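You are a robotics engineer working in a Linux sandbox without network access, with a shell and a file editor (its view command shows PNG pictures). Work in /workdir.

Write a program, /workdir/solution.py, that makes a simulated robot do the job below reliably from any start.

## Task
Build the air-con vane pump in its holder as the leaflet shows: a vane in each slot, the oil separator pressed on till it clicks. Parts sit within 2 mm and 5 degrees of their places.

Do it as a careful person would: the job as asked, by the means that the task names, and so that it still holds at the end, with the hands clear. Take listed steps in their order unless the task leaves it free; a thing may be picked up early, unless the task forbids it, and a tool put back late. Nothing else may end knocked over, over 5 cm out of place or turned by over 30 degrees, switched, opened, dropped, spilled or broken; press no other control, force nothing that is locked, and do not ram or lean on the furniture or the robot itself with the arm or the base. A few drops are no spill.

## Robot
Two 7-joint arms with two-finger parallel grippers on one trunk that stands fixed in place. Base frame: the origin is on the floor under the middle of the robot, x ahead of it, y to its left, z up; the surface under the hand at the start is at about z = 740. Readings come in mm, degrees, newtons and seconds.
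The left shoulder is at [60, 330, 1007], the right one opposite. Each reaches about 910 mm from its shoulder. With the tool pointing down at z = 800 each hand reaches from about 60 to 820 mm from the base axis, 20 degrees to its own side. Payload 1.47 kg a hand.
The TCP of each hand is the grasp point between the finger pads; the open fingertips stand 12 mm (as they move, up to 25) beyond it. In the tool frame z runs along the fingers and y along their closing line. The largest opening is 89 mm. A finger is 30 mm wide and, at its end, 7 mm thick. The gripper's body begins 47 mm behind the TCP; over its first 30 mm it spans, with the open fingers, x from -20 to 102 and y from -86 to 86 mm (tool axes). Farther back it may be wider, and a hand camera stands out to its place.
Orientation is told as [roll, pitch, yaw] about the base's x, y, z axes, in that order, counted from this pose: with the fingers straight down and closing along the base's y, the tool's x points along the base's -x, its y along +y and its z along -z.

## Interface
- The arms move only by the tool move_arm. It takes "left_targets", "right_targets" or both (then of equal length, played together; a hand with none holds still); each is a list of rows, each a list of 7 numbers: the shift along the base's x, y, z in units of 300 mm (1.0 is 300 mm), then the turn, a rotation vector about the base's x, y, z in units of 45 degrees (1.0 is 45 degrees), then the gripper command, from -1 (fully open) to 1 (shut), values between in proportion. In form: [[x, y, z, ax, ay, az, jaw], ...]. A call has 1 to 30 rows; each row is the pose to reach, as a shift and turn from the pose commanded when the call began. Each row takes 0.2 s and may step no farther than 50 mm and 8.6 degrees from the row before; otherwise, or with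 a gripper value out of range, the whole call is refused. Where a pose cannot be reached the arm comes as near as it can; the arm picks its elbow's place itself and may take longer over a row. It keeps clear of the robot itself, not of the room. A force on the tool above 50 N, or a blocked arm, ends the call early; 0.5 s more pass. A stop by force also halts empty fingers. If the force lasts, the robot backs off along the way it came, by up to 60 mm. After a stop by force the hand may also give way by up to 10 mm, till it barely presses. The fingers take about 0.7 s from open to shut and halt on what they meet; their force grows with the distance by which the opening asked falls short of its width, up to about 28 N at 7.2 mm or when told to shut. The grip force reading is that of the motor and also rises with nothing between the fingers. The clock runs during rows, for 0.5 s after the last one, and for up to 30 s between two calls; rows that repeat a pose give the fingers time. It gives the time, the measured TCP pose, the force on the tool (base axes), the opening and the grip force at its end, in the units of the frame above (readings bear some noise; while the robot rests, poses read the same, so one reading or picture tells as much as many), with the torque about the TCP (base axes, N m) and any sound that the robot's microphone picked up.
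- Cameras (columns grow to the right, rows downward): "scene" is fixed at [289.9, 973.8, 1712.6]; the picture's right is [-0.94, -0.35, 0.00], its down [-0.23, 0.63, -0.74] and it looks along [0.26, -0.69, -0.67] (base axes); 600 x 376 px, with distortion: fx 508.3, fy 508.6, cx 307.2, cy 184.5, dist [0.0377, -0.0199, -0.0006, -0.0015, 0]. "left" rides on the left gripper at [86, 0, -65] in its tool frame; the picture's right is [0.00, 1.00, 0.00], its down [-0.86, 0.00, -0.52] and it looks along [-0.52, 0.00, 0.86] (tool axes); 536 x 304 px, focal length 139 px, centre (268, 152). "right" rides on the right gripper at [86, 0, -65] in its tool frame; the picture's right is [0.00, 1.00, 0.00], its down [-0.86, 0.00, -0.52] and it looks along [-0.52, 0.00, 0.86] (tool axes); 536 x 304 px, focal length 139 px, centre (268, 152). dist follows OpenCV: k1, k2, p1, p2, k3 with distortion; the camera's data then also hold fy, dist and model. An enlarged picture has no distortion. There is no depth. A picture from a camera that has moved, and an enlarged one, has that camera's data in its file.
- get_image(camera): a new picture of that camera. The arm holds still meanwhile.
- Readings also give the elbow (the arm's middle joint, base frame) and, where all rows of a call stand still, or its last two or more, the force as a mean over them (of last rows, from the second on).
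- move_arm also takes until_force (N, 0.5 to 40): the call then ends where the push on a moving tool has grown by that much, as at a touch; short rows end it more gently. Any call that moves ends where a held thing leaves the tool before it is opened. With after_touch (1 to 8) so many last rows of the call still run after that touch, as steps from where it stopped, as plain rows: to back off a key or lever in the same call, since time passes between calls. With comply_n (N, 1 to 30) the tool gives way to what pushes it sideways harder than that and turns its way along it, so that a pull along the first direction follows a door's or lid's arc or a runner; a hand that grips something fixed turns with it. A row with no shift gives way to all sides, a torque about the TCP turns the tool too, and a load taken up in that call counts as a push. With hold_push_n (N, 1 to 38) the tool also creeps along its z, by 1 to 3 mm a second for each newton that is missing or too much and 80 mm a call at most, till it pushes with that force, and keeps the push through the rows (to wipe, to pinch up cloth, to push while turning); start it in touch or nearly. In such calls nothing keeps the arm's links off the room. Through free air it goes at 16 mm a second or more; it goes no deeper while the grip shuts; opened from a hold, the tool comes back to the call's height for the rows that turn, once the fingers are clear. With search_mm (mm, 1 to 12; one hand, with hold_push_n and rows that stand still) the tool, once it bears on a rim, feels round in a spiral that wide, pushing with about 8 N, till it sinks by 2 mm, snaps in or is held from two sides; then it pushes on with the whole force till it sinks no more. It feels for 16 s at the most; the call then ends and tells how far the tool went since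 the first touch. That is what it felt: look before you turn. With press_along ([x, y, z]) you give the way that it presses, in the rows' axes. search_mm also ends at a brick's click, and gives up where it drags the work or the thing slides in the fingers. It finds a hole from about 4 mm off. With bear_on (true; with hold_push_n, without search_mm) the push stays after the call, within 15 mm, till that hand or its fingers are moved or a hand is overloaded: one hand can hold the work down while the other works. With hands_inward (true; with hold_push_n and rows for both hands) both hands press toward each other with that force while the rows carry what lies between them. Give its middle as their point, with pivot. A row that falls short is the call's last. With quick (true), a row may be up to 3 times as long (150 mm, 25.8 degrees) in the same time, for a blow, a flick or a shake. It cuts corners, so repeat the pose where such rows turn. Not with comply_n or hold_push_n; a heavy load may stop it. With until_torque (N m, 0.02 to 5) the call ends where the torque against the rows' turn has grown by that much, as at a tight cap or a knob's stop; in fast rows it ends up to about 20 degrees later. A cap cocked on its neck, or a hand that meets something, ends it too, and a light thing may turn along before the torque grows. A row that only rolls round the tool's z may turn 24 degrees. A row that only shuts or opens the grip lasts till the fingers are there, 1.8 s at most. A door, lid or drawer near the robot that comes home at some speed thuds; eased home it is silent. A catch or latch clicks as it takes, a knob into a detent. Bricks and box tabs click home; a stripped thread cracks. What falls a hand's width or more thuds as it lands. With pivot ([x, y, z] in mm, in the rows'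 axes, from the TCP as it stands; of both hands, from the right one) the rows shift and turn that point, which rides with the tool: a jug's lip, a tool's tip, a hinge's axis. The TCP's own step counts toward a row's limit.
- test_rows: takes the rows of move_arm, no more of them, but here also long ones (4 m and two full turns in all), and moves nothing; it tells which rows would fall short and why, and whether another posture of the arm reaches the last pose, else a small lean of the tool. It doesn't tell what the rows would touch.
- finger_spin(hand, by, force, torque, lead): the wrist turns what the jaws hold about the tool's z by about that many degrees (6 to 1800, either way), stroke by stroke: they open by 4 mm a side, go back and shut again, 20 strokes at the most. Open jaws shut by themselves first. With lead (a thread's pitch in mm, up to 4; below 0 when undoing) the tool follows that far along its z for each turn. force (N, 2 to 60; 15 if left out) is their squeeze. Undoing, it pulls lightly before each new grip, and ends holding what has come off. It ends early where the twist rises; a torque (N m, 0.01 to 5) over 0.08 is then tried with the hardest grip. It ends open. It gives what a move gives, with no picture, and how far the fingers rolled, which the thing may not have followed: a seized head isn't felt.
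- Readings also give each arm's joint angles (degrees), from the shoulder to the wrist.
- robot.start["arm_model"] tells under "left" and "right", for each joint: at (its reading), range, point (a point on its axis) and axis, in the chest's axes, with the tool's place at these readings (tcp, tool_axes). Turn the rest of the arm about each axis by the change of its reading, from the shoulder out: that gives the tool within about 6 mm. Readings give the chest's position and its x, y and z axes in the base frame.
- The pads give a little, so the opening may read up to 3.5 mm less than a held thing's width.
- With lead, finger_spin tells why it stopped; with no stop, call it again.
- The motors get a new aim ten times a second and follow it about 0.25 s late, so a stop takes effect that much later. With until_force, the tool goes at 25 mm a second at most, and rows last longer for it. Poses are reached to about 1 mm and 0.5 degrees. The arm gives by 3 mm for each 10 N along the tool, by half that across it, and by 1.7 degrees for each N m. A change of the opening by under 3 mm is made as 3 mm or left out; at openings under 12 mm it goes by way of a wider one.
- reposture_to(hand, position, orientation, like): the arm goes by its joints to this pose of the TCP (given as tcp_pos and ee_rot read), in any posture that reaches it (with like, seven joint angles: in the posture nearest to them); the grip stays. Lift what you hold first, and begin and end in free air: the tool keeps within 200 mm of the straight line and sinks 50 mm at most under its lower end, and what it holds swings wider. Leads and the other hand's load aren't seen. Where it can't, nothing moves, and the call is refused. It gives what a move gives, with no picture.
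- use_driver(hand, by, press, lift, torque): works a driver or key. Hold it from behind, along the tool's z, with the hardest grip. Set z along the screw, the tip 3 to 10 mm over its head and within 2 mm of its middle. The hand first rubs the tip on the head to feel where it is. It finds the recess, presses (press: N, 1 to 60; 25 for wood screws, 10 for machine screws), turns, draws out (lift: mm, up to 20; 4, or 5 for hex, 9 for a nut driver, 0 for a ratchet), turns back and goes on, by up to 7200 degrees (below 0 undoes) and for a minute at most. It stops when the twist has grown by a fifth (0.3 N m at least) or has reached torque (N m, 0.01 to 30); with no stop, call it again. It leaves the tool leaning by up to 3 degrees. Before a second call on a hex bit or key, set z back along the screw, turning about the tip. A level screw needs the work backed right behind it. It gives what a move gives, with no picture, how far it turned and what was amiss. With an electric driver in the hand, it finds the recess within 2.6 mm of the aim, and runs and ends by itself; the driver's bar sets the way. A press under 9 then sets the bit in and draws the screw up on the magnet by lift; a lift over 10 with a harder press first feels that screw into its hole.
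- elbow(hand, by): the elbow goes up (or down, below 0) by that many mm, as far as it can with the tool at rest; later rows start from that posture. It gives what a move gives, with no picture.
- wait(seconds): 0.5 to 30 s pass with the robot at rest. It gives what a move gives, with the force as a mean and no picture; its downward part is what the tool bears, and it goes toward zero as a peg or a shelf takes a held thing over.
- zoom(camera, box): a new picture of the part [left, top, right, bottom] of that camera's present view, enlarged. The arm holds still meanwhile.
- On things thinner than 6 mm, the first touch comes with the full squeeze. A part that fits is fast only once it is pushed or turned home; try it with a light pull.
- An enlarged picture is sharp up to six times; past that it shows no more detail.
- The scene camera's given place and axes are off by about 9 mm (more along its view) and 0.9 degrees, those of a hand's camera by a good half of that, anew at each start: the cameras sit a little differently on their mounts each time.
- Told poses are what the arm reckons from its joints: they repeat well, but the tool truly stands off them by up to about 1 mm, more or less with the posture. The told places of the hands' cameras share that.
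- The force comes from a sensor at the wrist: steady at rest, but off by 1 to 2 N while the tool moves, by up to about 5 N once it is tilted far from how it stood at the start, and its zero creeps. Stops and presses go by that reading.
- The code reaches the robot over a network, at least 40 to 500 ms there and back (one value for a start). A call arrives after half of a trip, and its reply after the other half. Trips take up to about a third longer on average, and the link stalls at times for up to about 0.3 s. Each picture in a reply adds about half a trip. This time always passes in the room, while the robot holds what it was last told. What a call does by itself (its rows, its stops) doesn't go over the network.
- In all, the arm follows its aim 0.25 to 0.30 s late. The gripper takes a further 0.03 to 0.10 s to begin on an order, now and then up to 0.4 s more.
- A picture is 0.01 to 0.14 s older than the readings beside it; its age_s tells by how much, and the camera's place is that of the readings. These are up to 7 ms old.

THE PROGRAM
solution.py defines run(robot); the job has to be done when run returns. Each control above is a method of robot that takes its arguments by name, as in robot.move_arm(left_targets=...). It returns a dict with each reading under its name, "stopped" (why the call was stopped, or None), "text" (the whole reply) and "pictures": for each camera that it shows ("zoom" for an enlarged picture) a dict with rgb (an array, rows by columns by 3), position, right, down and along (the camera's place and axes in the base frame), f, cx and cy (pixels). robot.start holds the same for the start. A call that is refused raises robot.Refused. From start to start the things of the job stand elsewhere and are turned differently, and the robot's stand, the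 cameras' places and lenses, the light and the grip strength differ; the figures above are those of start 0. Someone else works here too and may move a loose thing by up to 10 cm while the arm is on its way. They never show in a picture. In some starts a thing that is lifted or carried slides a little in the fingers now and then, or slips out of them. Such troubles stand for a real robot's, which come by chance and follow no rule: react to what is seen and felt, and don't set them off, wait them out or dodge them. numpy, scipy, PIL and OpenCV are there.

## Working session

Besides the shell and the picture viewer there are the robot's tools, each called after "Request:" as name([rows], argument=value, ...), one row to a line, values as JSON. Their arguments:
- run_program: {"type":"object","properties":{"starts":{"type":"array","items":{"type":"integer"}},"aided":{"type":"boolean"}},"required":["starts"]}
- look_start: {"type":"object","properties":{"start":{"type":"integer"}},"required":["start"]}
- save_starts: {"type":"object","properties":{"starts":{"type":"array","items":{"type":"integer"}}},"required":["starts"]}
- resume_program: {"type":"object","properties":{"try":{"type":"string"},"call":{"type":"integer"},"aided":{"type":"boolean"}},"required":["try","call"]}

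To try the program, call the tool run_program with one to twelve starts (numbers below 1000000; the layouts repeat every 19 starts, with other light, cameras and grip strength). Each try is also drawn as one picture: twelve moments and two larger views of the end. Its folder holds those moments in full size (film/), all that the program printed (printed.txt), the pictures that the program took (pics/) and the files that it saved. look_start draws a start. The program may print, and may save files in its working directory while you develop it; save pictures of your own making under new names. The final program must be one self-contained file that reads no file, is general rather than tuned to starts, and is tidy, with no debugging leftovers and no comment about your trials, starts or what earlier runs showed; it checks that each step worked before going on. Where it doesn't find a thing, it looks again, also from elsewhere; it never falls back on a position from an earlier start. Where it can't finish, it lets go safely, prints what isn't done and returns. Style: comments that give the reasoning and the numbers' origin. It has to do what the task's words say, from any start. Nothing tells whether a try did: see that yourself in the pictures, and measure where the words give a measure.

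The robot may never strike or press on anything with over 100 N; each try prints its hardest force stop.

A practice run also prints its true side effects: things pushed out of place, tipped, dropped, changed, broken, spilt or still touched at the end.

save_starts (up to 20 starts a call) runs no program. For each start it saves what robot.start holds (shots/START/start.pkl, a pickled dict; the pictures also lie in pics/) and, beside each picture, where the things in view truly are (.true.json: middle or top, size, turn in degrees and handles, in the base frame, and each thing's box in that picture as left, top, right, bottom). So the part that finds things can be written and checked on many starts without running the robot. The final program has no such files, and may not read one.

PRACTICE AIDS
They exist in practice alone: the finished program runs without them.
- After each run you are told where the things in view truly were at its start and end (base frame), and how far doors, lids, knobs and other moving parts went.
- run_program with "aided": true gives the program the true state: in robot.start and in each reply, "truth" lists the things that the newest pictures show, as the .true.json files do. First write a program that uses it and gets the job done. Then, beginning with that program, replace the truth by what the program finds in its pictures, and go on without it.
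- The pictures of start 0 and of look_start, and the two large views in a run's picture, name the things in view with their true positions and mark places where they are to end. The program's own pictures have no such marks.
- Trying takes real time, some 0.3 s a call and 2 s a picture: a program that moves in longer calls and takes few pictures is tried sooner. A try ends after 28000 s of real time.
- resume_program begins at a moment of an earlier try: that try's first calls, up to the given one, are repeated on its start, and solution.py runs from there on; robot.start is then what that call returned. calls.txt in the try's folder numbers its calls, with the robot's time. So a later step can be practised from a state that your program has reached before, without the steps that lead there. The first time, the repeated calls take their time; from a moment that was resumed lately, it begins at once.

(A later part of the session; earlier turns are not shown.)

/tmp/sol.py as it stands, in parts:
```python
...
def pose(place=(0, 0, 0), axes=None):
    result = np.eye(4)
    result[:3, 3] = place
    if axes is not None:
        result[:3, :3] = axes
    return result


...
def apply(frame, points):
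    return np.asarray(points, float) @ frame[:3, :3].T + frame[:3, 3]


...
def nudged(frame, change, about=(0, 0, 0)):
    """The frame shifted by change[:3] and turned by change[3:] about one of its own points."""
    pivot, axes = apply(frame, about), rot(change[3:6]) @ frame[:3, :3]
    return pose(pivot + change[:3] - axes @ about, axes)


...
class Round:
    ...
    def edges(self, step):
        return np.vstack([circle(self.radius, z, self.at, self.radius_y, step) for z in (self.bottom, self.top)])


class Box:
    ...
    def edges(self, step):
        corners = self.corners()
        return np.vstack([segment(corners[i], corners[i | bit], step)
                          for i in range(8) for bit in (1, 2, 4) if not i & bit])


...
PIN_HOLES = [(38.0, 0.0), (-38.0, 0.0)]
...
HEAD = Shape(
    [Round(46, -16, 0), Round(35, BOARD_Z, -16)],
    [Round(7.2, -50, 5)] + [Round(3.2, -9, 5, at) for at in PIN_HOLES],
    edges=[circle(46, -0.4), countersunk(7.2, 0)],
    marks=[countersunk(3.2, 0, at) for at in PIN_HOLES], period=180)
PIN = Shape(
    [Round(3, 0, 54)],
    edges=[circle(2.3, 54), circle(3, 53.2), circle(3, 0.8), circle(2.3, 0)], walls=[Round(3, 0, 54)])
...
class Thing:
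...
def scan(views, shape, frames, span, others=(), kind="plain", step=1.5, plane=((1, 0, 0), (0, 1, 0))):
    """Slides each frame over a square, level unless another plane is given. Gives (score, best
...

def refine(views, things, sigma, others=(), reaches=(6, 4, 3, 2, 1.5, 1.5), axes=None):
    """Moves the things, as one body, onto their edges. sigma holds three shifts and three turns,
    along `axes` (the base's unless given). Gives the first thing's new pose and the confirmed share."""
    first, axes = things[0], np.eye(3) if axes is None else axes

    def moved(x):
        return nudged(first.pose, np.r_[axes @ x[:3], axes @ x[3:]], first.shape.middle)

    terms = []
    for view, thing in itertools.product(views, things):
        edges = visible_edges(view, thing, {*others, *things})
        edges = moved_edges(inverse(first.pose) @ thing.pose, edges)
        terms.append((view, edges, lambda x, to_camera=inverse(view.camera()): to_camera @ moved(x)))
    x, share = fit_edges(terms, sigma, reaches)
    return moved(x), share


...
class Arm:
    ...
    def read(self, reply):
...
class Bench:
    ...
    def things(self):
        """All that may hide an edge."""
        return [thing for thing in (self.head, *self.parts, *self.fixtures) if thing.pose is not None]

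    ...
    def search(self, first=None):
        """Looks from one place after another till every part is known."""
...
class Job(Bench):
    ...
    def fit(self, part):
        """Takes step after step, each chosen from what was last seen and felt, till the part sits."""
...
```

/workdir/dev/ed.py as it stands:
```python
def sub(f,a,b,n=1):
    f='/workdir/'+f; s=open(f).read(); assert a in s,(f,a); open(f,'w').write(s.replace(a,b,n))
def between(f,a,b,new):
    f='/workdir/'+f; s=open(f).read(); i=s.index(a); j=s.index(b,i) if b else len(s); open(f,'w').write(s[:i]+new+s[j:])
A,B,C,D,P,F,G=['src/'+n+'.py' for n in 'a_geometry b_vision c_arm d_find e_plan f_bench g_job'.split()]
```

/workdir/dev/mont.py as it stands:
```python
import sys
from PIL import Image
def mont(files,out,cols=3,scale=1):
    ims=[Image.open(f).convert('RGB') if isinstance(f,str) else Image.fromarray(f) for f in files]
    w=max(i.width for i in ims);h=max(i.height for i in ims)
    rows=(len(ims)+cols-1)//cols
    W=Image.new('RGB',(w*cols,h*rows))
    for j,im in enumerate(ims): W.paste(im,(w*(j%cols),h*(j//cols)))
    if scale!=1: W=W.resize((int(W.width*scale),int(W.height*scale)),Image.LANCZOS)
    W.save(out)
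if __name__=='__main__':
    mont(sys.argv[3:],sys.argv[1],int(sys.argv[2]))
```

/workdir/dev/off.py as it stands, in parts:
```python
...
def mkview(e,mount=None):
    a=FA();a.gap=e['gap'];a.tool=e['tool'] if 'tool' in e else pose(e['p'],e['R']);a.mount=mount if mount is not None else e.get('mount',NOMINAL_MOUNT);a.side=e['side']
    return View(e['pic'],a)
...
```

View /workdir/dev/b.png

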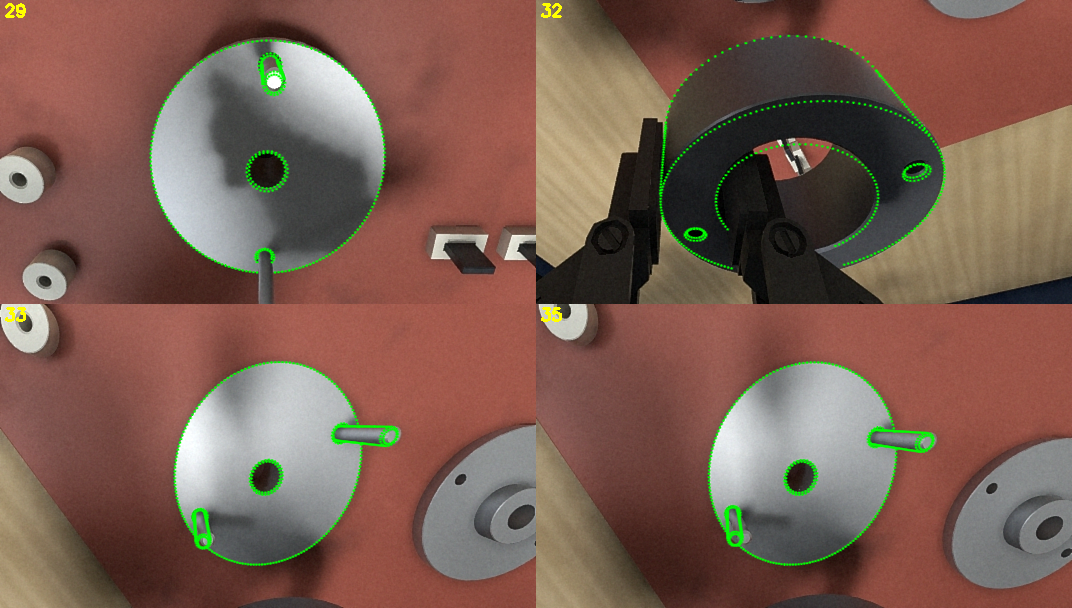

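View /workdir/dev/a.png

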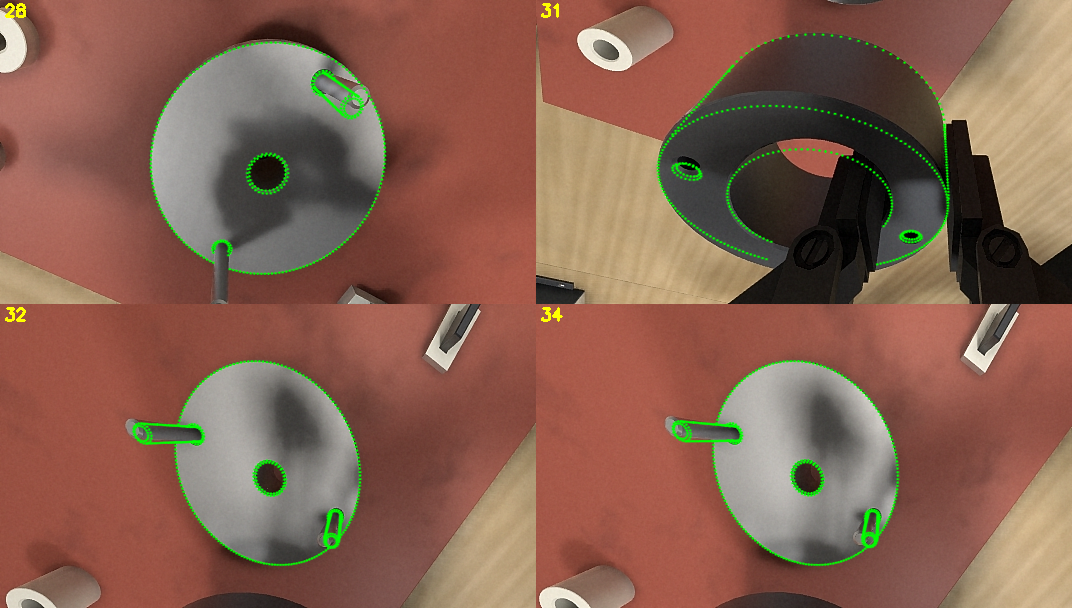

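```bash
cd /workdir && for s in 016_start58 016_start72 016_start69 015_start58 016_start70; do echo == $s; grep "press \|touch" runs/$s/log.txt | cut -c1-130 | head -18; done
```

```text
== 016_start58
[146s c92 v25] touch [ 1.26 -0.18  7.08  0.08 -0.44 -0.24]
[148s c93 v25] press 5 [-0.54 -0.48  6.78 -0.14 -0.17 -0.23] [0.  0.5 5.1] None
[150s c94 v25] press 9 [-0.44 -0.08  6.58 -0.03 -0.1   0.3 ] [ 0.  -0.3  9.2] None
[151s c95 v25] press 13 [ 0.26  0.42  5.78 -0.04  0.22 -0.23] [-0.4  0.  13. ] None
[153s c96 v25] press 17 [-0.84 -0.78  5.18 -0.19  0.05 -0.26] [-0.6 -0.2 16.4] None
[155s c97 v25] press 21 [ 0.76 -0.08  3.68  0.03  0.1   0.3 ] [-0.1 -0.1 20.6] None
[157s c98 v25] press 25 [-0.94 -0.48  2.98 -0.14 -0.17  0.27] [-0.8 -0.2 24. ] None
[159s c99 v25] press 29 [-0.34  0.12 -0.32  0.24  0.14 -0.15] [-2.   1.  28.2] None
[161s c100 v25] press 33 [-0.34  0.02 -0.32  0.04 -0.22 -0.17] [-1.4  0.  32.3] None
[203s c136 v29] touch [ 0.67  0.15  6.78 -0.   -0.1   0.  ]
[205s c137 v29] press 5 [-0.33 -0.05  6.58 -0.3   0.   -0.  ] [0.2 0.1 5. ] None
[207s c138 v29] press 9 [-0.23 -0.15  6.38 -0.2   0.    0.  ] [ 0.1 -0.2  9.1] None
[208s c139 v29] press 13 [ 0.37  0.05  4.88  0.3  -0.1  -0.1 ] [-0.1 -0.3 13.2] None
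[210s c140 v29] press 17 [ 0.17 -0.85  3.78  0.2   0.2  -0.  ] [ 0.6 -0.5 16.3] None
[212s c141 v29] press 21 [ 0.37 -0.05  2.08  0.1  -0.    0.  ] [ 1.2 -0.2 20.1] None
[214s c142 v29] press 25 [ 0.47 -0.75 -0.62 -0.   -0.3  -0.1 ] [-0.5  0.3 25.3] None
[216s c143 v29] press 29 [ 0.57 -0.75 -0.62  0.    0.1  -0.1 ] [-0.5  0.1 29.4] None
== 016_start72
[158s c92 v23] touch [-0.04 -0.07  5.3  -0.05  0.09 -0.1 ]
[160s c93 v23] press 5 [ 0.36  0.13  5.1   0.1  -0.17 -0.1 ] [0.3 0.2 5.1] None
[162s c94 v23] press 9 [-0.54 -0.27  4.8  -0.41  0.11 -0.14] [ 0.2 -0.5  8.5] None
[164s c95 v23] press 13 [ 0.36  0.13  3.8  -0.21 -0.24  0.26] [ 0.6 -0.4 12.6] None
[165s c96 v23] press 17 [ 0.86 -0.57  2.8   0.1  -0.17  0.1 ] [ 0.7 -1.  16.8] None
[167s c97 v23] press 21 [ 0.36 -0.87  1.6   0.22  0.01 -0.07] [ 1.1 -0.8 20.9] None
[169s c98 v23] press 25 [ 0.06 -0.77 -1.7  -0.14  0.04 -0.11] [ 0.2 -1.9 23.4] None
[171s c99 v23] press 29 [ 0.16 -0.57 -1.8  -0.27  0.07  0.07] [ 0.1 -1.1 28.5] None
[223s c139 v28] touch [ 0.95  0.94  4.61  0.27 -0.07 -0.2 ]
[225s c140 v28] press 5 [ 0.35 -0.16  4.51 -0.04 -0.14  0.3 ] [0.4 0.3 5. ] None
[227s c141 v28] press 9 [-0.35  0.64  3.51  0.06 -0.31  0.3 ] [0.6 0.3 8. ] None
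[229s c142 v28] press 13 [ 0.45  0.34  1.31  0.    0.   -0.3 ] [ 0.6  0.3 12. ] None
[230s c143 v28] press 17 [-0.15 -0.36 -1.39  0.1  -0.17 -0.2 ] [ 0.   0.2 15.9] None
[232s c144 v28] press 21 [-0.15  0.74 -1.79 -0.01  0.22  0.3 ] [-0.8  0.5 20.5] None
== 016_start69
[159s c94 v25] touch [-0.37 -0.68  5.87 -0.34  0.12 -0.2 ]
[161s c95 v25] press 5 [-0.17  0.02  5.77  0.    0.    0.3 ] [-0.3 -0.2  5.1] None
[163s c96 v25] press 9 [ 0.23  0.52  5.57  0.    0.   -0.2 ] [ 0.4 -0.2  8.6] None
[165s c97 v25] press 13 [-0.07 -0.48  3.77 -0.14 -0.24 -0.2 ] [ 0.2 -0.1 12.6] None
[167s c98 v25] press 17 [-0.07 -0.68  0.87  0.    0.    0.3 ] [ 0.3 -0.1 15.7] None
[169s c99 v25] press 21 [-0.17 -0.58 -0.83 -0.03  0.1   0.3 ] [-0.4 -1.2 21.4] None
[170s c100 v25] press 25 [ 0.23 -0.98 -0.93  0.19  0.05 -0.2 ] [-1.  -1.1 25.1] None
[236s c152 v31] touch [ 0.35 -0.46  6.08  0.06 -0.31 -0.2 ]
[238s c153 v31] press 5 [-0.85 -0.26  5.98 -0.01  0.22 -0.2 ] [-0.2 -0.4  6. ] None
[240s c154 v31] press 9 [-0.35 -0.46  5.68  0.19 -0.12 -0.2 ] [ 0.2 -0.4  9.4] None
[241s c155 v31] press 13 [-0.45 -0.36  3.98  0.19 -0.12  0.3 ] [-0.1 -0.2 12.5] None
[243s c156 v31] press 17 [ 0.05 -0.26  2.78  0.17  0.1   0.1 ] [ 0.2 -0.2 17.1] None
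[245s c157 v31] press 21 [ 0.15 -0.26 -0.42  0.09  0.05  0.1 ] [-0.3 -0.3 18.8] None
[247s c158 v31] press 25 [ 0.25 -0.76 -0.42 -0.07 -0.27 -0.  ] [-0.8 -0.3 25.1] None
== 015_start58
[142s c91 v25] touch [ 0.98 -0.12  6.36 -0.02  0.31 -0.03]
[144s c92 v25] press 5 [-1.02  0.48  5.86 -0.19  0.05 -0.06] [ 0.  -0.1  4.3] None
[146s c93 v25] press 9 [ 0.38 -0.52  5.66 -0.14 -0.17 -0.03] [0.  0.  9.1] None
[148s c94 v25] press 13 [0.58 0.18 4.66 0.14 0.17 0.03] [ 0.3 -0.2 12.7] None
[150s c95 v25] press 17 [-0.92 -0.22  3.96 -0.03 -0.1   0.  ] [-0.1 -0.5 16.1] None
[151s c96 v25] press 21 [ 0.38 -0.02  2.86 -0.09  0.02  0.07] [ 0.1 -0.1 20. ] None
[153s c97 v25] press 25 [ 0.18 -0.22  1.76 -0.29 -0.34  0.04] [ 0.6 -0.3 24.8] None
[155s c98 v25] press 29 [ 0.18 -0.02 -1.54  0.17  0.27  0.23] [-0.2 -0.1 28.3] None
[157s c99 v25] press 33 [ 0.28 -0.22 -1.54  0.12  0.07  0.23] [-0.9  0.8 32.3] None
[210s c139 v30] touch [-0.17  0.44  6.84  0.2  -0.2   0.2 ]
[212s c140 v30] press 5 [-0.07 -0.06  6.74 -0.1  -0.1   0.2 ] [ 0.2 -0.5  5.1] None
[214s c141 v30] press 9 [-0.17 -0.56  5.94 -0.1  -0.1  -0.3 ] [ 0.  -0.6  9.2] None
[216s c142 v30] press 13 [ 0.13 -0.76  5.34 -0.1   0.2   0.1 ] [-0.2 -0.7 12.2] None
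[218s c143 v30] press 17 [ 0.03 -0.96  4.04 -0.2  -0.1   0.1 ] [-0.3 -1.2 17.2] None
[219s c144 v30] press 21 [ 0.13 -1.26  2.54  0.2  -0.1   0.1 ] [ 0.  -1.5 20.3] None
[221s c145 v30] press 25 [-0.47 -0.66 -0.46 -0.1   0.1   0.  ] [-1.3 -1.2 24.9] None
[223s c146 v30] press 29 [-0.07 -0.76 -0.56 -0.1   0.   -0.1 ] [-1.5 -1.1 29.5] None
== 016_start70
[147s c95 v25] touch [-0.06  0.52  4.85  0.2  -0.2  -0.3 ]
[149s c96 v25] press 5 [-0.86  0.02  4.25  0.    0.   -0.3 ] [ 0.2 -0.6  4.4] None
[151s c97 v25] press 9 [ 0.24 -0.68  3.95  0.2   0.1   0.2 ] [-0.1 -0.4  8.6] None
[153s c98 v25] press 13 [-0.36  0.02  0.35  0.1  -0.1   0.2 ] [-0.1 -0.3 10.4] None
[154s c99 v25] press 17 [ 0.14  0.32 -0.35  0.2   0.1  -0.3 ] [-0.8  0.9 16.7] None
[156s c100 v25] press 21 [ 0.24  0.12 -0.35 -0.1   0.1  -0.2 ] [ 0.5  0.6 20.9] None
[197s c136 v29] touch [ 0.76 -0.48  6.43  0.2  -0.1  -0.2 ]
[199s c137 v29] press 5 [-0.04  0.22  6.13  0.    0.    0.3 ] [0.2 0.1 4.4] None
[201s c138 v29] press 9 [-0.44  0.22  5.93  0.1  -0.1  -0.1 ] [0.8 0.  8.1] None
[203s c139 v29] press 13 [ 0.76 -0.98  5.43 -0.   -0.1  -0.1 ] [ 0.8 -0.5 13.1] None
[204s c140 v29] press 17 [ 0.86 -0.28  5.03 -0.1  -0.3  -0.1 ] [ 1.2 -0.5 17.1] None
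[206s c141 v29] press 21 [ 0.06  0.02  4.13  0.   -0.1   0.3 ] [ 1.2 -0.1 20.5] None
[208s c142 v29] press 25 [ 1.46 -0.18  3.23  0.    0.    0.3 ] [ 1.5 -0.6 24.5] None
[210s c143 v29] press 29 [ 0.76 -0.58  1.83 -0.1   0.1  -0.2 ] [ 1.9 -1.  28. ] None
[212s c144 v29] press 33 [ 0.36 -0.28 -0.77  0.    0.2  -0.2 ] [ 0.7 -0.8 31.5] None
[213s c145 v29] press 36 [ 0.46 -0.58 -0.77  0.    0.   -0.2 ] [-0.8  0.  36.1] None
```

```bash
cd /workdir && sed -n '85,103p' runs/016_start72/joints.txt | cut -c1-170; echo; sed -n '128,146p' runs/016_start58/joints.txt | cut -c1-100; ls runs/016_start72; grep -n "^ *\(9[0-9]\|10[0-2]\)\b" runs/016_start72/calls.txt | cut -c1-260
```

```text
108 move_arm [401, 560, 1000] [-15, -13, -18, 124, -4, 68, -11] [40, 342, 1304] [574, 103, 813] [30, 52, 17, 68, -15, 63, 3] [279, -188, 1150]
109 move_arm [401, 560, 1000] [-15, -13, -18, 124, -4, 68, -11] [40, 342, 1304] [574, 103, 815] [30, 52, 18, 67, -15, 64, 2] [280, -188, 1148]
110 move_arm [401, 560, 1000] [-15, -13, -18, 124, -4, 68, -11] [40, 342, 1304] [574, 103, 814] [30, 52, 17, 68, -15, 63, 3] [279, -188, 1150]
111 move_arm [401, 560, 1000] [-15, -13, -18, 124, -4, 68, -11] [40, 342, 1304] [574, 104, 814] [30, 52, 18, 66, -15, 64, 2] [280, -187, 1147]
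112 move_arm [401, 560, 1000] [-15, -13, -18, 124, -4, 68, -11] [40, 342, 1304] [574, 103, 814] [30, 52, 17, 66, -15, 64, 2] [280, -187, 1147]
113 wait [401, 560, 1000] [-15, -13, -18, 124, -4, 68, -11] [40, 342, 1304] [574, 103, 814] [30, 52, 17, 66, -15, 64, 2] [280, -187, 1147]
114 move_arm [401, 560, 1000] [-15, -13, -18, 124, -4, 68, -11] [40, 342, 1304] [574, 103, 834] [30, 51, 18, 66, -15, 67, 2] [277, -189, 1154]
115 move_arm [401, 560, 1000] [-15, -13, -18, 124, -4, 68, -11] [40, 342, 1304] [539, -48, 888] [17, 22, 16, 103, -7, 57, 6] [205, -272, 1261]
116 wait [401, 560, 1000] [-15, -13, -18, 124, -4, 68, -11] [40, 342, 1304] [539, -47, 889] [17, 22, 16, 103, -7, 57, 6] [204, -272, 1261]
118 move_arm [353, 121, 930] [10, -35, 26, 157, 26, 39, 46] [-70, 329, 1275] [539, -47, 889] [17, 22, 16, 103, -7, 57, 6] [204, -272, 1261]
119 wait [353, 122, 930] [10, -35, 26, 157, 26, 39, 46] [-70, 329, 1275] [539, -47, 889] [17, 22, 16, 103, -7, 57, 6] [204, -272, 1261]
121 move_arm [401, 560, 1000] [-14, -13, -18, 124, -4, 68, -11] [40, 342, 1304] [539, -47, 889] [17, 22, 16, 103, -7, 57, 6] [204, -272, 1261]
122 move_arm [401, 561, 1000] [-14, -13, -18, 124, -4, 68, -11] [39, 342, 1304] [607, -9, 875] [20, 40, 14, 77, -10, 67, 6] [267, -239, 1200]
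123 wait [401, 561, 1000] [-14, -13, -18, 124, -4, 68, -11] [39, 342, 1304] [607, -10, 875] [20, 40, 14, 77, -10, 67, 6] [267, -239, 1201]
125 move_arm [401, 561, 1000] [-14, -13, -18, 124, -4, 68, -11] [39, 342, 1304] [607, -10, 864] [20, 40, 14, 77, -10, 66, 6] [269, -238, 1198]
126 move_arm [401, 561, 1000] [-14, -13, -18, 124, -4, 68, -11] [39, 342, 1304] [607, -10, 864] [20, 40, 14, 78, -10, 65, 6] [269, -239, 1198]
127 move_arm [401, 561, 1000] [-14, -13, -18, 124, -4, 68, -11] [39, 342, 1304] [608, -10, 865] [20, 40, 14, 77, -10, 66, 6] [270, -238, 1197]
128 move_arm [401, 561, 1000] [-14, -13, -18, 124, -4, 68, -11] [39, 342, 1304] [608, -10, 857] [20, 41, 14, 78, -10, 64, 6] [271, -238, 1196]
129 move_arm [401, 561, 1000] [-14, -13, -18, 124, -4, 68, -11] [39, 342, 1304] [608, -10, 858] [20, 40, 14, 78, -10, 65, 6] [270, -238, 1197]

158 move_arm [711, 381, 790] [-2, 47, -4, 78, 4, 55, 41] [311, 341, 1167] [450, -249, 959] [9, -13, 
159 move_arm [711, 382, 790] [-2, 47, -4, 78, 4, 55, 41] [311, 340, 1167] [450, -249, 959] [9, -13, 
160 wait [710, 382, 790] [-2, 47, -4, 78, 4, 55, 41] [310, 340, 1168] [450, -249, 959] [9, -13, 2, 1
161 move_arm [711, 382, 809] [-1, 46, -5, 77, 4, 58, 42] [307, 340, 1174] [450, -249, 959] [9, -13, 
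162 move_arm [630, 45, 910] [28, 36, -2, 76, 1, 68, 86] [251, 231, 1213] [450, -249, 959] [9, -13, 2
163 wait [630, 45, 910] [28, 36, -2, 76, 1, 68, 85] [251, 232, 1213] [450, -249, 959] [9, -13, 2, 13
165 wait [630, 45, 910] [28, 36, -2, 76, 1, 68, 85] [251, 232, 1213] [450, -249, 959] [9, -13, 2, 13
167 move_arm [668, 109, 894] [22, 39, -3, 74, 2, 67, 81] [270, 247, 1202] [450, -249, 959] [9, -13, 
168 move_arm [668, 109, 884] [22, 40, -3, 74, 3, 66, 80] [273, 248, 1198] [450, -249, 959] [9, -13, 
169 move_arm [669, 108, 883] [22, 40, -3, 74, 2, 66, 81] [272, 246, 1198] [450, -249, 959] [9, -13, 
170 move_arm [668, 109, 883] [22, 40, -3, 75, 2, 66, 81] [271, 247, 1199] [450, -249, 959] [9, -13, 
171 move_arm [669, 109, 880] [22, 40, -3, 75, 2, 65, 80] [272, 247, 1199] [450, -249, 959] [9, -13, 
172 move_arm [668, 109, 884] [22, 40, -3, 74, 2, 66, 80] [272, 247, 1199] [450, -249, 959] [9, -13, 
173 move_arm [632, 43, 909] [28, 37, -2, 74, 2, 69, 88] [254, 229, 1209] [450, -249, 959] [9, -13, 2
174 wait [632, 43, 909] [28, 37, -2, 74, 2, 69, 88] [254, 229, 1209] [450, -249, 959] [9, -13, 2, 13
176 wait [632, 43, 909] [28, 37, -2, 74, 2, 69, 88] [254, 229, 1209] [450, -249, 959] [9, -13, 2, 13
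178 move_arm [667, 109, 894] [22, 39, -3, 74, 2, 68, 81] [270, 247, 1201] [450, -249, 959] [9, -13, 
179 move_arm [669, 108, 884] [22, 40, -4, 74, 2, 66, 81] [272, 246, 1199] [450, -249, 959] [9, -13, 
180 move_arm [668, 109, 883] [22, 40, -3, 75, 2, 66, 80] [271, 247, 1199] [450, -249, 959] [9, -13, 
calls.txt
film
film.png
joints.txt
log.pkl
log.txt
pics
printed.txt
solution.py
truth.pkl
90:90 155.5 s move_arm
91:91 156.3 s move_arm
92:92 157.9 s move_arm
93:93 159.8 s move_arm
94:94 161.6 s move_arm
95:95 163.5 s move_arm
96:96 165.3 s move_arm
97:97 167.2 s move_arm
98:98 169.0 s move_arm
99:99 170.8 s move_arm
100:100 172.8 s move_arm
101:101 173.8 s move_arm
102:102 175.3 s move_arm
```

```bash
cd /workdir && python3 dev/show.py 016_start72 22 23 27 28 c2 && cp dev/a.png dev/b.png && python3 dev/show.py 016_start69 24 25 30 31 35 37 c2
```

```text
(no output)
```

View /workdir/dev/b.png

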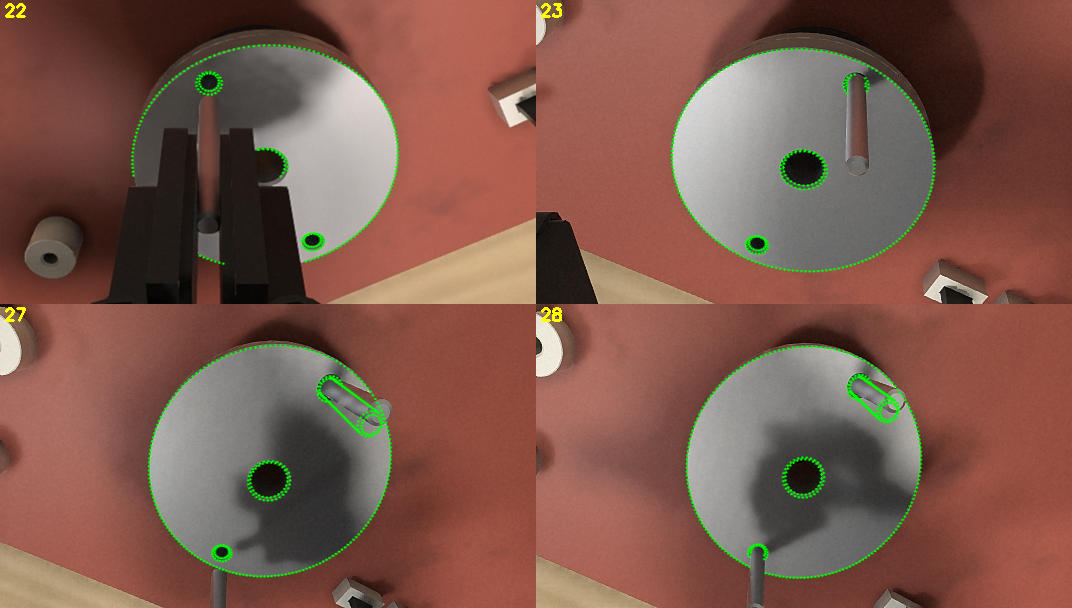

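View /workdir/dev/a.png

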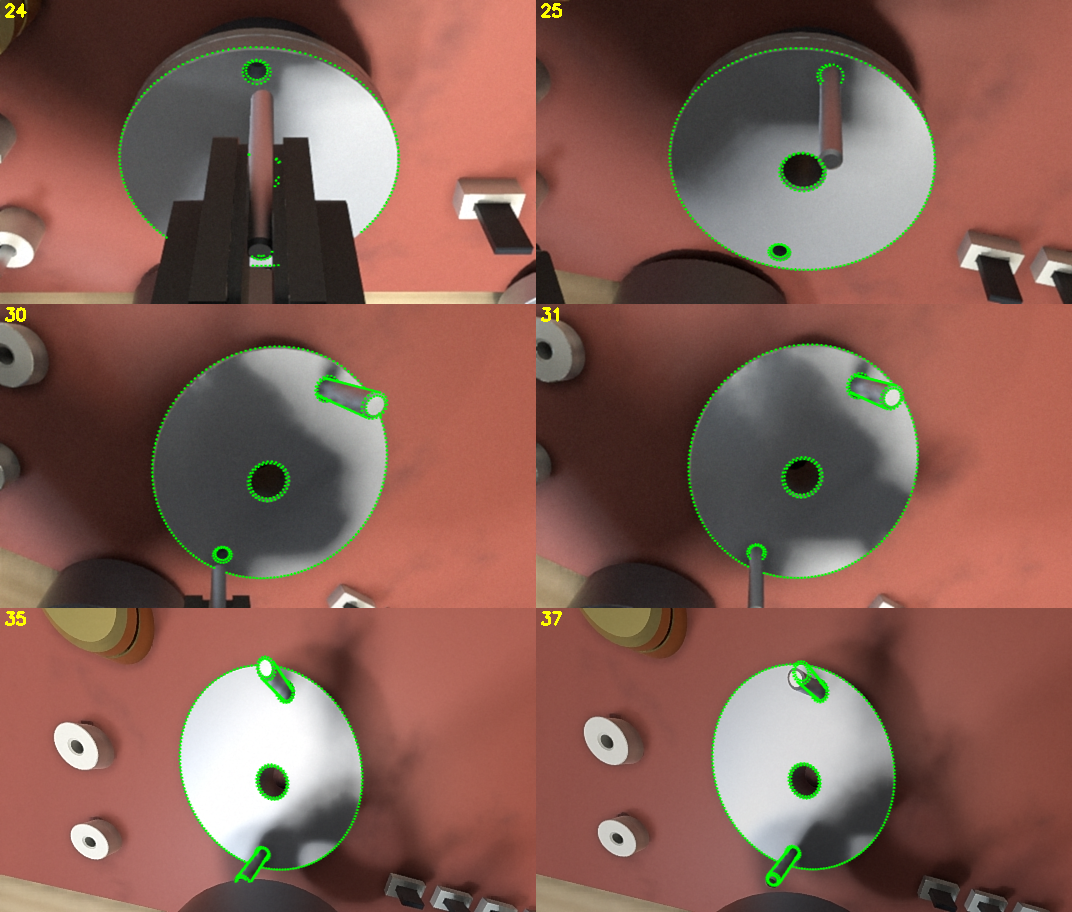

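```bash
cd /workdir && cat dev/off.py && python3 - <<'EOF'
exec(open('/workdir/dev/ed.py').read())
sub(B,'''def refine(views, things, sigma, others=(), reaches=(6, 4, 3, 2, 1.5, 1.5), axes=None):
    """Moves the things, as one body, onto their edges. sigma holds three shifts and three turns,
    along `axes` (the base's unless given). Gives the first thing's new pose and the confirmed share."""
    first, axes = things[0], np.eye(3) if axes is None else axes

    def moved(x):
        return nudged(first.pose, np.r_[axes @ x[:3], axes @ x[3:]], first.shape.middle)
''','''def refine(views, things, sigma, others=(), reaches=(6, 4, 3, 2, 1.5, 1.5), axes=None, pivot=None):
    """Moves the things, as one body, onto their edges. sigma holds three shifts and three turns,
    along `axes` (the base's unless given) and about the pivot (the first thing's middle unless
    given). Gives the first thing's new pose and the confirmed share."""
    first, axes = things[0], np.eye(3) if axes is None else axes

    def moved(x):
        return nudged(first.pose, np.r_[axes @ x[:3], axes @ x[3:]], first.shape.middle if pivot is None else pivot)
''')
open('/workdir/'+D,'a').write('''

def leaning_pin(view, upright, others):
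    """A pin can be tipped in its hole by up to about 7 degrees, and stays so. Gives its pose, and
    the confirmed share of its edges."""
    foot, ticks = (0, 0, 4), np.arange(-8.4, 8.5, 1.2)
    frames = [nudged(upright, np.array([0, 0, 0, a, b, 0]), foot) for a, b in itertools.product(ticks, ticks)]
    fits = [refine([view], [Thing("", PIN, frame)], [0.1, 0.1, 0.1, 1, 1, 0], others, (4, 3, 2, 1.5), pivot=foot)
            for _, frame in scan([view], PIN, frames, 0, others, "all", step=0.8)[:3]]
    return max(fits, key=lambda fit: fit[1])
''')
EOF
cat > dev/lean.py <<'EOF'
exec(open('/workdir/dev/off.py').read())
import re,time
for d in sorted(sum([glob.glob(f'/workdir/runs/{a}*') for a in sys.argv[1:]],[])):
    L=pickle.load(open(d+'/log.pkl','rb')); lines=open(d+'/log.txt').read().split('\n')
    print(d)
    depth={};k=-1;seen=set()
    for i,l in enumerate(lines):
        if 'plan dowel pin' in l: k=int(l.split('plan dowel pin ')[1][0])-1
        if 'plan rotor' in l: break
        if 'down' in l and k>=0 and k not in seen: depth[k]=float(l.split()[-1])
        if 'pressed' in l: depth[k]=0; seen.add(k)
        if '] pump' in l and depth:
            v=int(re.search(r' v(\d+)\]',l)[1]); view=mkview(L[v]); f=[f for f in L[v]['fits'] if f['before'][0][0]=='HEAD'][0]
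            head=Thing('',HEAD,f['after']); out=[]
            others=[Thing('',globals()[n],p) for n,p in f['others'] if n=='CYLINDER']
            for j,h in depth.items():
                up=head.pose@pose([*PIN_HOLES[j],h-9]); t0=time.time()
                fr,sh=leaning_pin(view,up,[head]+others)
                out.append(f'pin{j+1} h{h:.1f} top {(apply(fr,[0,0,54])-apply(up,[0,0,54]))[:2].round(1)} {sh:.2f}')
            print('  ',v,L[v]['side'],*out,sep='  ')
            if len(seen)==2 and 'short' in ''.join(lines[i-8:i]) and 'TROUBLE' in ''.join(lines[:i]) and 'go in' in ''.join(lines[:i]): break
EOF
time python3 dev/lean.py 016 015
```

```text
"""offline helpers"""
import glob,json,pickle,sys,numpy as np,cv2
sys.path.insert(0,'/workdir/dev')
from mont import mont
np.set_printoptions(precision=2,suppress=True,linewidth=200)
src=''.join(open(f).read() for f in sorted(glob.glob('/workdir/src/*.py')))
open('/tmp/sol.py','w').write(src)
exec(compile(src,'/tmp/sol.py','exec'))
class FA: pass
def mkview(e,mount=None):
    a=FA();a.gap=e['gap'];a.tool=e['tool'] if 'tool' in e else pose(e['p'],e['R']);a.mount=mount if mount is not None else e.get('mount',NOMINAL_MOUNT);a.side=e['side']
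    return View(e['pic'],a)
def truth(start):
    T={}
    for f in glob.glob(f'/workdir/shots/{start%19}/pics/*.true.json'):
        for t in json.load(open(f))['things']: T[t['name']]=t
    return T
HEADS={1:(697,90),4:(697,90)}
def head_of(start):
    T=truth(start)
    if 'compressor front head' in T: return np.array(T['compressor front head']['centre'][:2])
    return np.array(HEADS[start%19],float)
def draw(view,things,k=2,others=(),img=None):
    im=cv2.resize(view.rgb if img is None else img,None,fx=k,fy=k,interpolation=cv2.INTER_CUBIC)
    for t in things:
        e=visible_edges(view,t,[o for o in [*things,*others] if o is not t])
        for p in view.project(apply(t.pose,e[:,:3])):
            cv2.circle(im,tuple(np.round((p+.5)*k*16-8).astype(int)),12,(0,255,0),-1,cv2.LINE_AA,4)
    return im
/workdir/runs/015_start58
    25  left  pin1 h7.2 top [ 1.9 -0.6] 0.69
    29  left  pin1 h0.0 top [ 3.  -0.9] 0.89
    30  left  pin1 h0.0 top [ 3.  -0.6] 0.83  pin2 h7.2 top [ 5.2 -0.4] 0.53
    34  left  pin1 h0.0 top [ 3.2 -0.4] 0.60  pin2 h0.0 top [-0.1 -1.2] 0.72
    35  left  pin1 h0.0 top [-0.1  1.2] 0.82  pin2 h0.0 top [-0.5 -1.6] 0.72
/workdir/runs/015_start64
    24  right  pin1 h4.8 top [ 4.1 -3.2] 0.72
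    27  right  pin1 h0.0 top [-3.1  1.9] 0.93
    28  right  pin1 h0.0 top [ 5.5 -3.7] 0.84  pin2 h5.8 top [ 0.1 -0.1] 0.81
    32  left  pin1 h0.0 top [-0.  0.] 0.81  pin2 h0.0 top [-1.4 -0.3] 0.74
    33  left  pin1 h0.0 top [0.  0.2] 0.84  pin2 h0.0 top [-0.3 -0.2] 0.86
/workdir/runs/015_start69
    24  left  pin1 h6.2 top [ 1.6 -0.8] 0.60
    27  left  pin1 h0.0 top [ 0.9 -0.8] 0.74
    28  left  pin1 h0.0 top [ 0.9 -0.8] 0.73  pin2 h6.6 top [0.5 0.3] 0.76
    32  right  pin1 h0.0 top [0.7 0.6] 0.77  pin2 h0.0 top [-0.3  0.2] 0.73
    33  right  pin1 h0.0 top [0.3 0. ] 0.68  pin2 h0.0 top [0.6 0.2] 0.88
/workdir/runs/015_start70
    26  left  pin1 h4.2 top [ 0.6 -1.5] 0.62
    29  left  pin1 h0.0 top [ 0.2 -0.2] 0.76
    30  left  pin1 h0.0 top [ 0.1 -0.1] 0.76  pin2 h6.0 top [-1.2 -2.1] 0.65
    34  left  pin1 h0.0 top [ 0.2 -0. ] 0.64  pin2 h0.0 top [0.2 0.3] 0.76
    35  left  pin1 h0.0 top [ 3.8 -2.2] 0.56  pin2 h0.0 top [0.1 0. ] 0.69
/workdir/runs/016_start58
    25  left  pin1 h7.1 top [ 1.7 -0.3] 0.72
    28  left  pin1 h0.0 top [1. 0.] 0.86
    29  left  pin1 h0.0 top [ 1. -0.] 0.87  pin2 h6.6 top [-1.1 -0.5] 0.78
    33  left  pin1 h0.0 top [ 1.1 -0.6] 0.52  pin2 h0.0 top [ 1.8 -0.1] 0.76
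    35  left  pin1 h0.0 top [ 1.1 -0.5] 0.54  pin2 h0.0 top [ 3.4 -0.8] 0.68
    39  left  pin1 h0.0 top [2.2 0.2] 0.81  pin2 h0.0 top [ 5.5 -4.3] 0.83
    41  left  pin1 h0.0 top [2.1 0.5] 0.79  pin2 h0.0 top [ 5.3 -3.8] 0.86
/workdir/runs/016_start66
    24  left  pin1 h6.3 top [ 1.4 -0.8] 0.74
    27  left  pin1 h0.0 top [ 1.2 -0.9] 0.96
    28  left  pin1 h0.0 top [ 1.  -1.2] 0.83  pin2 h6.0 top [-6.2  4.3] 0.33
    36  left  pin1 h0.0 top [ 0.5 -0.2] 0.74  pin2 h0.0 top [ 0.5 -0.3] 0.54
    37  left  pin1 h0.0 top [ 0.1 -0.1] 0.81  pin2 h0.0 top [-0.3  0.1] 0.76
/workdir/runs/016_start69
    25  left  pin1 h6.0 top [ 1.1 -0.1] 0.65
    30  left  pin1 h0.0 top [0.  0.2] 0.81
    31  left  pin1 h0.0 top [0. 0.] 0.87  pin2 h6.2 top [-2.2 -0.9] 0.72
    35  right  pin1 h0.0 top [0.  0.1] 0.82  pin2 h0.0 top [-6.4  3.9] 0.80
    37  right  pin1 h0.0 top [-2.2  1.6] 0.80  pin2 h0.0 top [-1.3  0.6] 0.77
    41  left  pin1 h0.0 top [2.6 5.2] 0.62  pin2 h0.0 top [ 4.1 -6.9] 0.82
    43  left  pin1 h0.0 top [2.5 5. ] 0.65  pin2 h0.0 top [ 4.1 -6.6] 0.84
/workdir/runs/016_start70
    25  left  pin1 h4.6 top [0.8 1. ] 0.56
    28  left  pin1 h0.0 top [0.6 0.6] 0.81
    29  left  pin1 h0.0 top [0.5 0.6] 0.69  pin2 h6.3 top [ 5.2 -2.5] 0.57
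    33  left  pin1 h0.0 top [0.4 0.3] 0.61  pin2 h0.0 top [0.4 0.1] 0.61
    34  left  pin1 h0.0 top [ 0.3 -0.3] 0.68  pin2 h0.0 top [0. 0.] 0.74
/workdir/runs/016_start72
    23  right  pin1 h6.0 top [ 2.2 -0.3] 0.86
    27  right  pin1 h0.0 top [ 3.1 -0.2] 0.65
    28  right  pin1 h0.0 top [ 3.1 -0.1] 0.72  pin2 h4.6 top [-0.3  0.6] 0.70
    32  right  pin1 h0.0 top [2.9 0.1] 0.79  pin2 h0.0 top [2.8 1.2] 0.73
    34  right  pin1 h0.0 top [2.9 0.1] 0.76  pin2 h0.0 top [ 4.1 -8. ] 0.73
    38  right  pin1 h0.0 top [3.1 0.1] 0.78  pin2 h0.0 top [5.5 2.8] 0.79
    40  right  pin1 h0.0 top [3. 0.] 0.68  pin2 h0.0 top [5.4 2.8] 0.80
real	2m8.125s
user	2m6.795s
sys	0m0.284s
```

```bash
cd /workdir && python3 dev/show.py 016_start69 33 34 36 40 c2; for s in 70 66; do echo == $s; grep -v "calib\|patch\|press " runs/016_start$s/log.txt | cut -c1-190 | awk '/plan vane 3/{f=1}f' | head -44; done
```

```text
== 70
[412s c286 v51] plan vane 3 right [ 7.5  -0.   48.75] 0.00 16 4
[420s c289 v52] measure vane 3 [546.08 -85.73 752.11] [-1.01 -0.42 88.83] 0.68
[429s c297 v52] gripped vane 3 4.00 4 [2.7 0.  0.3]
[430s c298 v52] lifted 4.00 [-0.1  0.1 -0.1] [-0.03 -0.02  0.01]
[435s c301 v53] in hand [ 0.24 -0.9  -0.03  0.16  0.03  0.  ] 0.48 4.00 [-0.3  0.3  0. ]
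[435s c301 v53] ends [0.98 0.64]
[438s c304 v54] pump [ 0.38 -2.06 -0.04  0.    0.   -0.18] 0.53
[438s c304 v54] rotor [-0.05  0.03  0.    0.   -0.    0.62] 0.51
[442s c308 v54] down [ 0.34  0.4  15.46 -0.12  0.27  0.18] [0.4 0.4 0.2] [-0.01 -0.05  0.03] short -0.54
[444s c309 v54] inward -0.99
[444s c310 v54] inward -2.33
[449s c315 v55] pump [ 0.07 -0.32  0.    0.    0.   -0.19] 0.55
[449s c315 v55] rotor [-0.04  0.04  0.    0.   -0.   -0.  ] 0.53
[449s c315 v55] vane 168.67 35.33 384
[449s c315 v55] plan vane 4 right [-6.    0.   48.75] 0.00 24 4
[459s c318 v56] measure vane 4 [ 543.47 -123.72  752.03] [ 0.02  0.45 89.03] 0.10
[459s c318 v56] TROUBLE the vane 4 isn't where it was
[525s c364 v69] TROUBLE the vane 4 isn't to be seen
[589s c406 v80] TROUBLE the vane 4 isn't to be seen
[660s c450 v92] TROUBLE the vane 4 isn't to be seen
[730s c494 v104] TROUBLE the vane 4 isn't to be seen
[799s c538 v116] TROUBLE the vane 4 isn't to be seen
[868s c583 v128] TROUBLE the vane 4 isn't to be seen
[934s c625 v139] TROUBLE the vane 4 isn't to be seen
[938s c626 v139] end; cpu 92.31 elbow min y -357.00
== 66
[411s c268 v50] plan vane 3 left [ 7.5   0.   48.75] 0.00 24 4
[422s c271 v51] measure vane 3 [650.74 -36.41 752.21] [-0.16 -0.14 90.43] 0.45
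[431s c279 v51] gripped vane 3 4.50 4 [-4.6  1.2  2.1]
[433s c280 v51] lifted 4.00 [0.1 0.1 0. ] [-0.01  0.01  0.01]
[439s c283 v52] in hand [-0.1  -0.59 -0.02 -0.03 -0.04 -0.  ] 0.62 4.00 [ 0.1 -0.2  0.1]
[439s c283 v52] ends [1.   0.51]
[442s c286 v53] pump [-0.17  0.24  0.03  0.    0.    0.5 ] 0.62
[442s c286 v53] rotor [ 0.09 -0.08  0.   -0.    0.   -1.14] 0.56
[447s c290 v53] down [ 0.38 -0.63 23.61 -0.19  0.35  0.39] [ 0.2 -0.1  0. ] [0.03 0.04 0.01] short -0.39
[448s c291 v53] inward -2.26
[453s c296 v54] pump [-0.16  0.17  0.05  0.    0.    0.01] 0.64
[453s c296 v54] rotor [-0.01 -0.03  0.   -0.   -0.    0.01] 0.60
[453s c296 v54] vane 77.33 39.33 140
[453s c296 v54] plan vane 4 left [10.94  0.   50.6 ] 8.00 16 4
[462s c299 v55] measure vane 4 [650.93 -74.14 752.21] [-0.21 -0.33 90.8 ] 0.39
[462s c299 v55] TROUBLE the vane 4 isn't where it was
[498s c321 v62] measure vane 4 [647.34  11.8  753.77] [90.    0.78  0.78] 0.69
[498s c321 v62] TROUBLE no hand can take the vane 4 as it lies
[507s c325 v63] measure vane 4 [646.74   3.57 753.78] [90.    0.88  0.88] 0.51
[507s c325 v63] TROUBLE no hand can take the vane 4 as it lies
[516s c329 v64] measure vane 4 [646.4   12.46 753.53] [90.    0.74  0.74] 0.59
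[516s c329 v64] TROUBLE no hand can take the vane 4 as it lies
[524s c333 v65] measure vane 4 [646.55  20.26 753.92] [90.    0.74  0.74] 0.48
[524s c333 v65] TROUBLE no hand can take the vane 4 as it lies
[533s c337 v66] measure vane 4 [647.05  11.65 753.88] [90.    0.88  0.88] 0.65
[533s c337 v66] TROUBLE no hand can take the vane 4 as it lies
[542s c341 v67] measure vane 4 [646.66  20.65 754.25] [90.    0.76  0.76] 0.51
[542s c341 v67] TROUBLE no hand can take the vane 4 as it lies
[550s c345 v68] measure vane 4 [647.07  11.7  754.1 ] [90.   0.9  0.9] 0.64
[550s c345 v68] TROUBLE no hand can take the vane 4 as it lies
[557s c346 v68] end; cpu 99.81 elbow min y -327.00
```

View /workdir/dev/a.png

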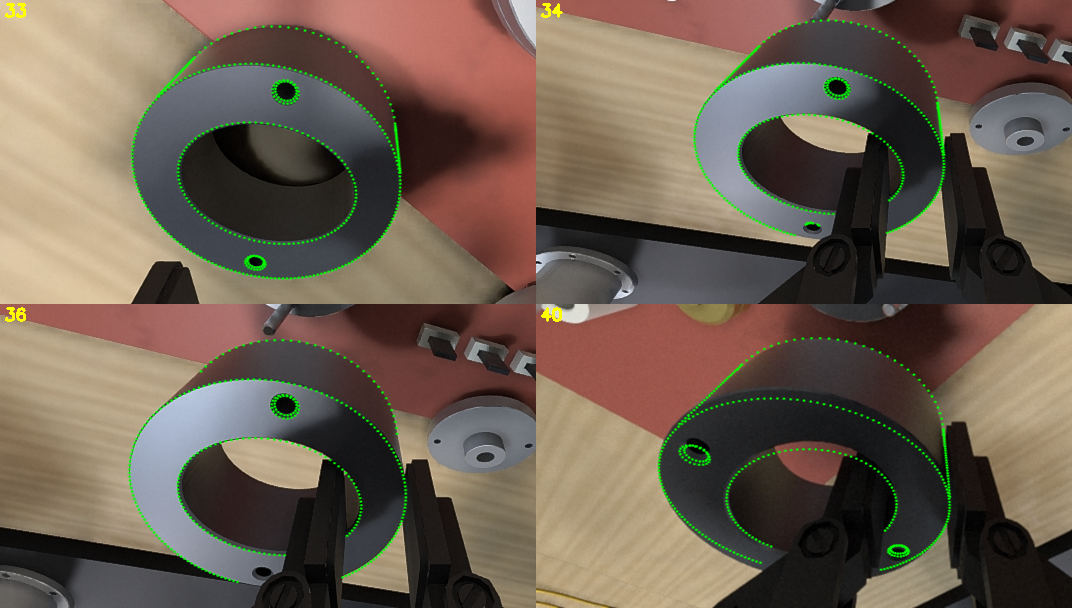

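```bash
cd /workdir && grep "mount\|patch" runs/016_start66/log.txt | cut -c1-200 | tail -22;  grep "mount" runs/016_start70/log.txt; python3 dev/show.py 016_start66 51 55 56 57 58 59 60 61 62 c3
```

```text
[45s c24 v8] mount left [-4.31  4.24 -1.91] [0.21 0.15 0.69] [696.09 139.07 797.95] -0.94 0.75 [-0.02 -0.03]
[72s c43 v14] mount right [-3.66 -0.98 11.96] [-0.06 -0.36 -0.98] [697.16 139.65 798.19] 0.99 0.88 [-0.03 -0.03]
[78s c48 v16] patch [ 732.6  -186.87  780.  ] 3214 (0.80 [ 730.12 -202.53  753.16] 0.00 ['rear plate'])
[84s c50 v17] patch [555.07  10.6  780.  ] 633 (0.79 [537.3   16.26 758.16] 0.00 ['oil separator'])
[99s c56 v19] patch [687.32 363.64 780.  ] 2819 (0.89 [689.32 362.95 770.19] 0.00 ['cylinder'])
[104s c58 v20] patch [839.38 354.92 780.  ] 2159 (0.70 [824.83 345.89 798.66] 0.00 ['rotor'])
[242s c155 v32] patch [644.25 318.41 780.  ] 2860 (0.89 [643.44 319.37 770.18] 0.00 ['cylinder'])
[484s c313 v59] patch [640.95 -15.51 780.  ] 55 (0.44 [642.28 -25.22 764.07] 90.00 ['vane 4'])
[487s c315 v60] patch [641.55 -48.26 780.  ] 42 (0.41 [638.14 -88.77 754.  ] 90.00 ['vane 4'])
[490s c317 v61] patch [640.48  21.61 780.  ] 30 (0.50 [639.     1.34 753.99] 90.00 ['vane 4'])
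[46s c24 v8] mount left [-2.29  1.35  1.19] [-0.87 -0.34 -0.67] [596.79  90.75 798.01] 0.22 0.78 [-0.02 -0.02]
[75s c44 v14] mount right [-3.28  5.04  1.61] [-0.01  0.38  1.26] [597.1   90.22 798.03] -0.99 0.79 [-0.03 -0.03]
```

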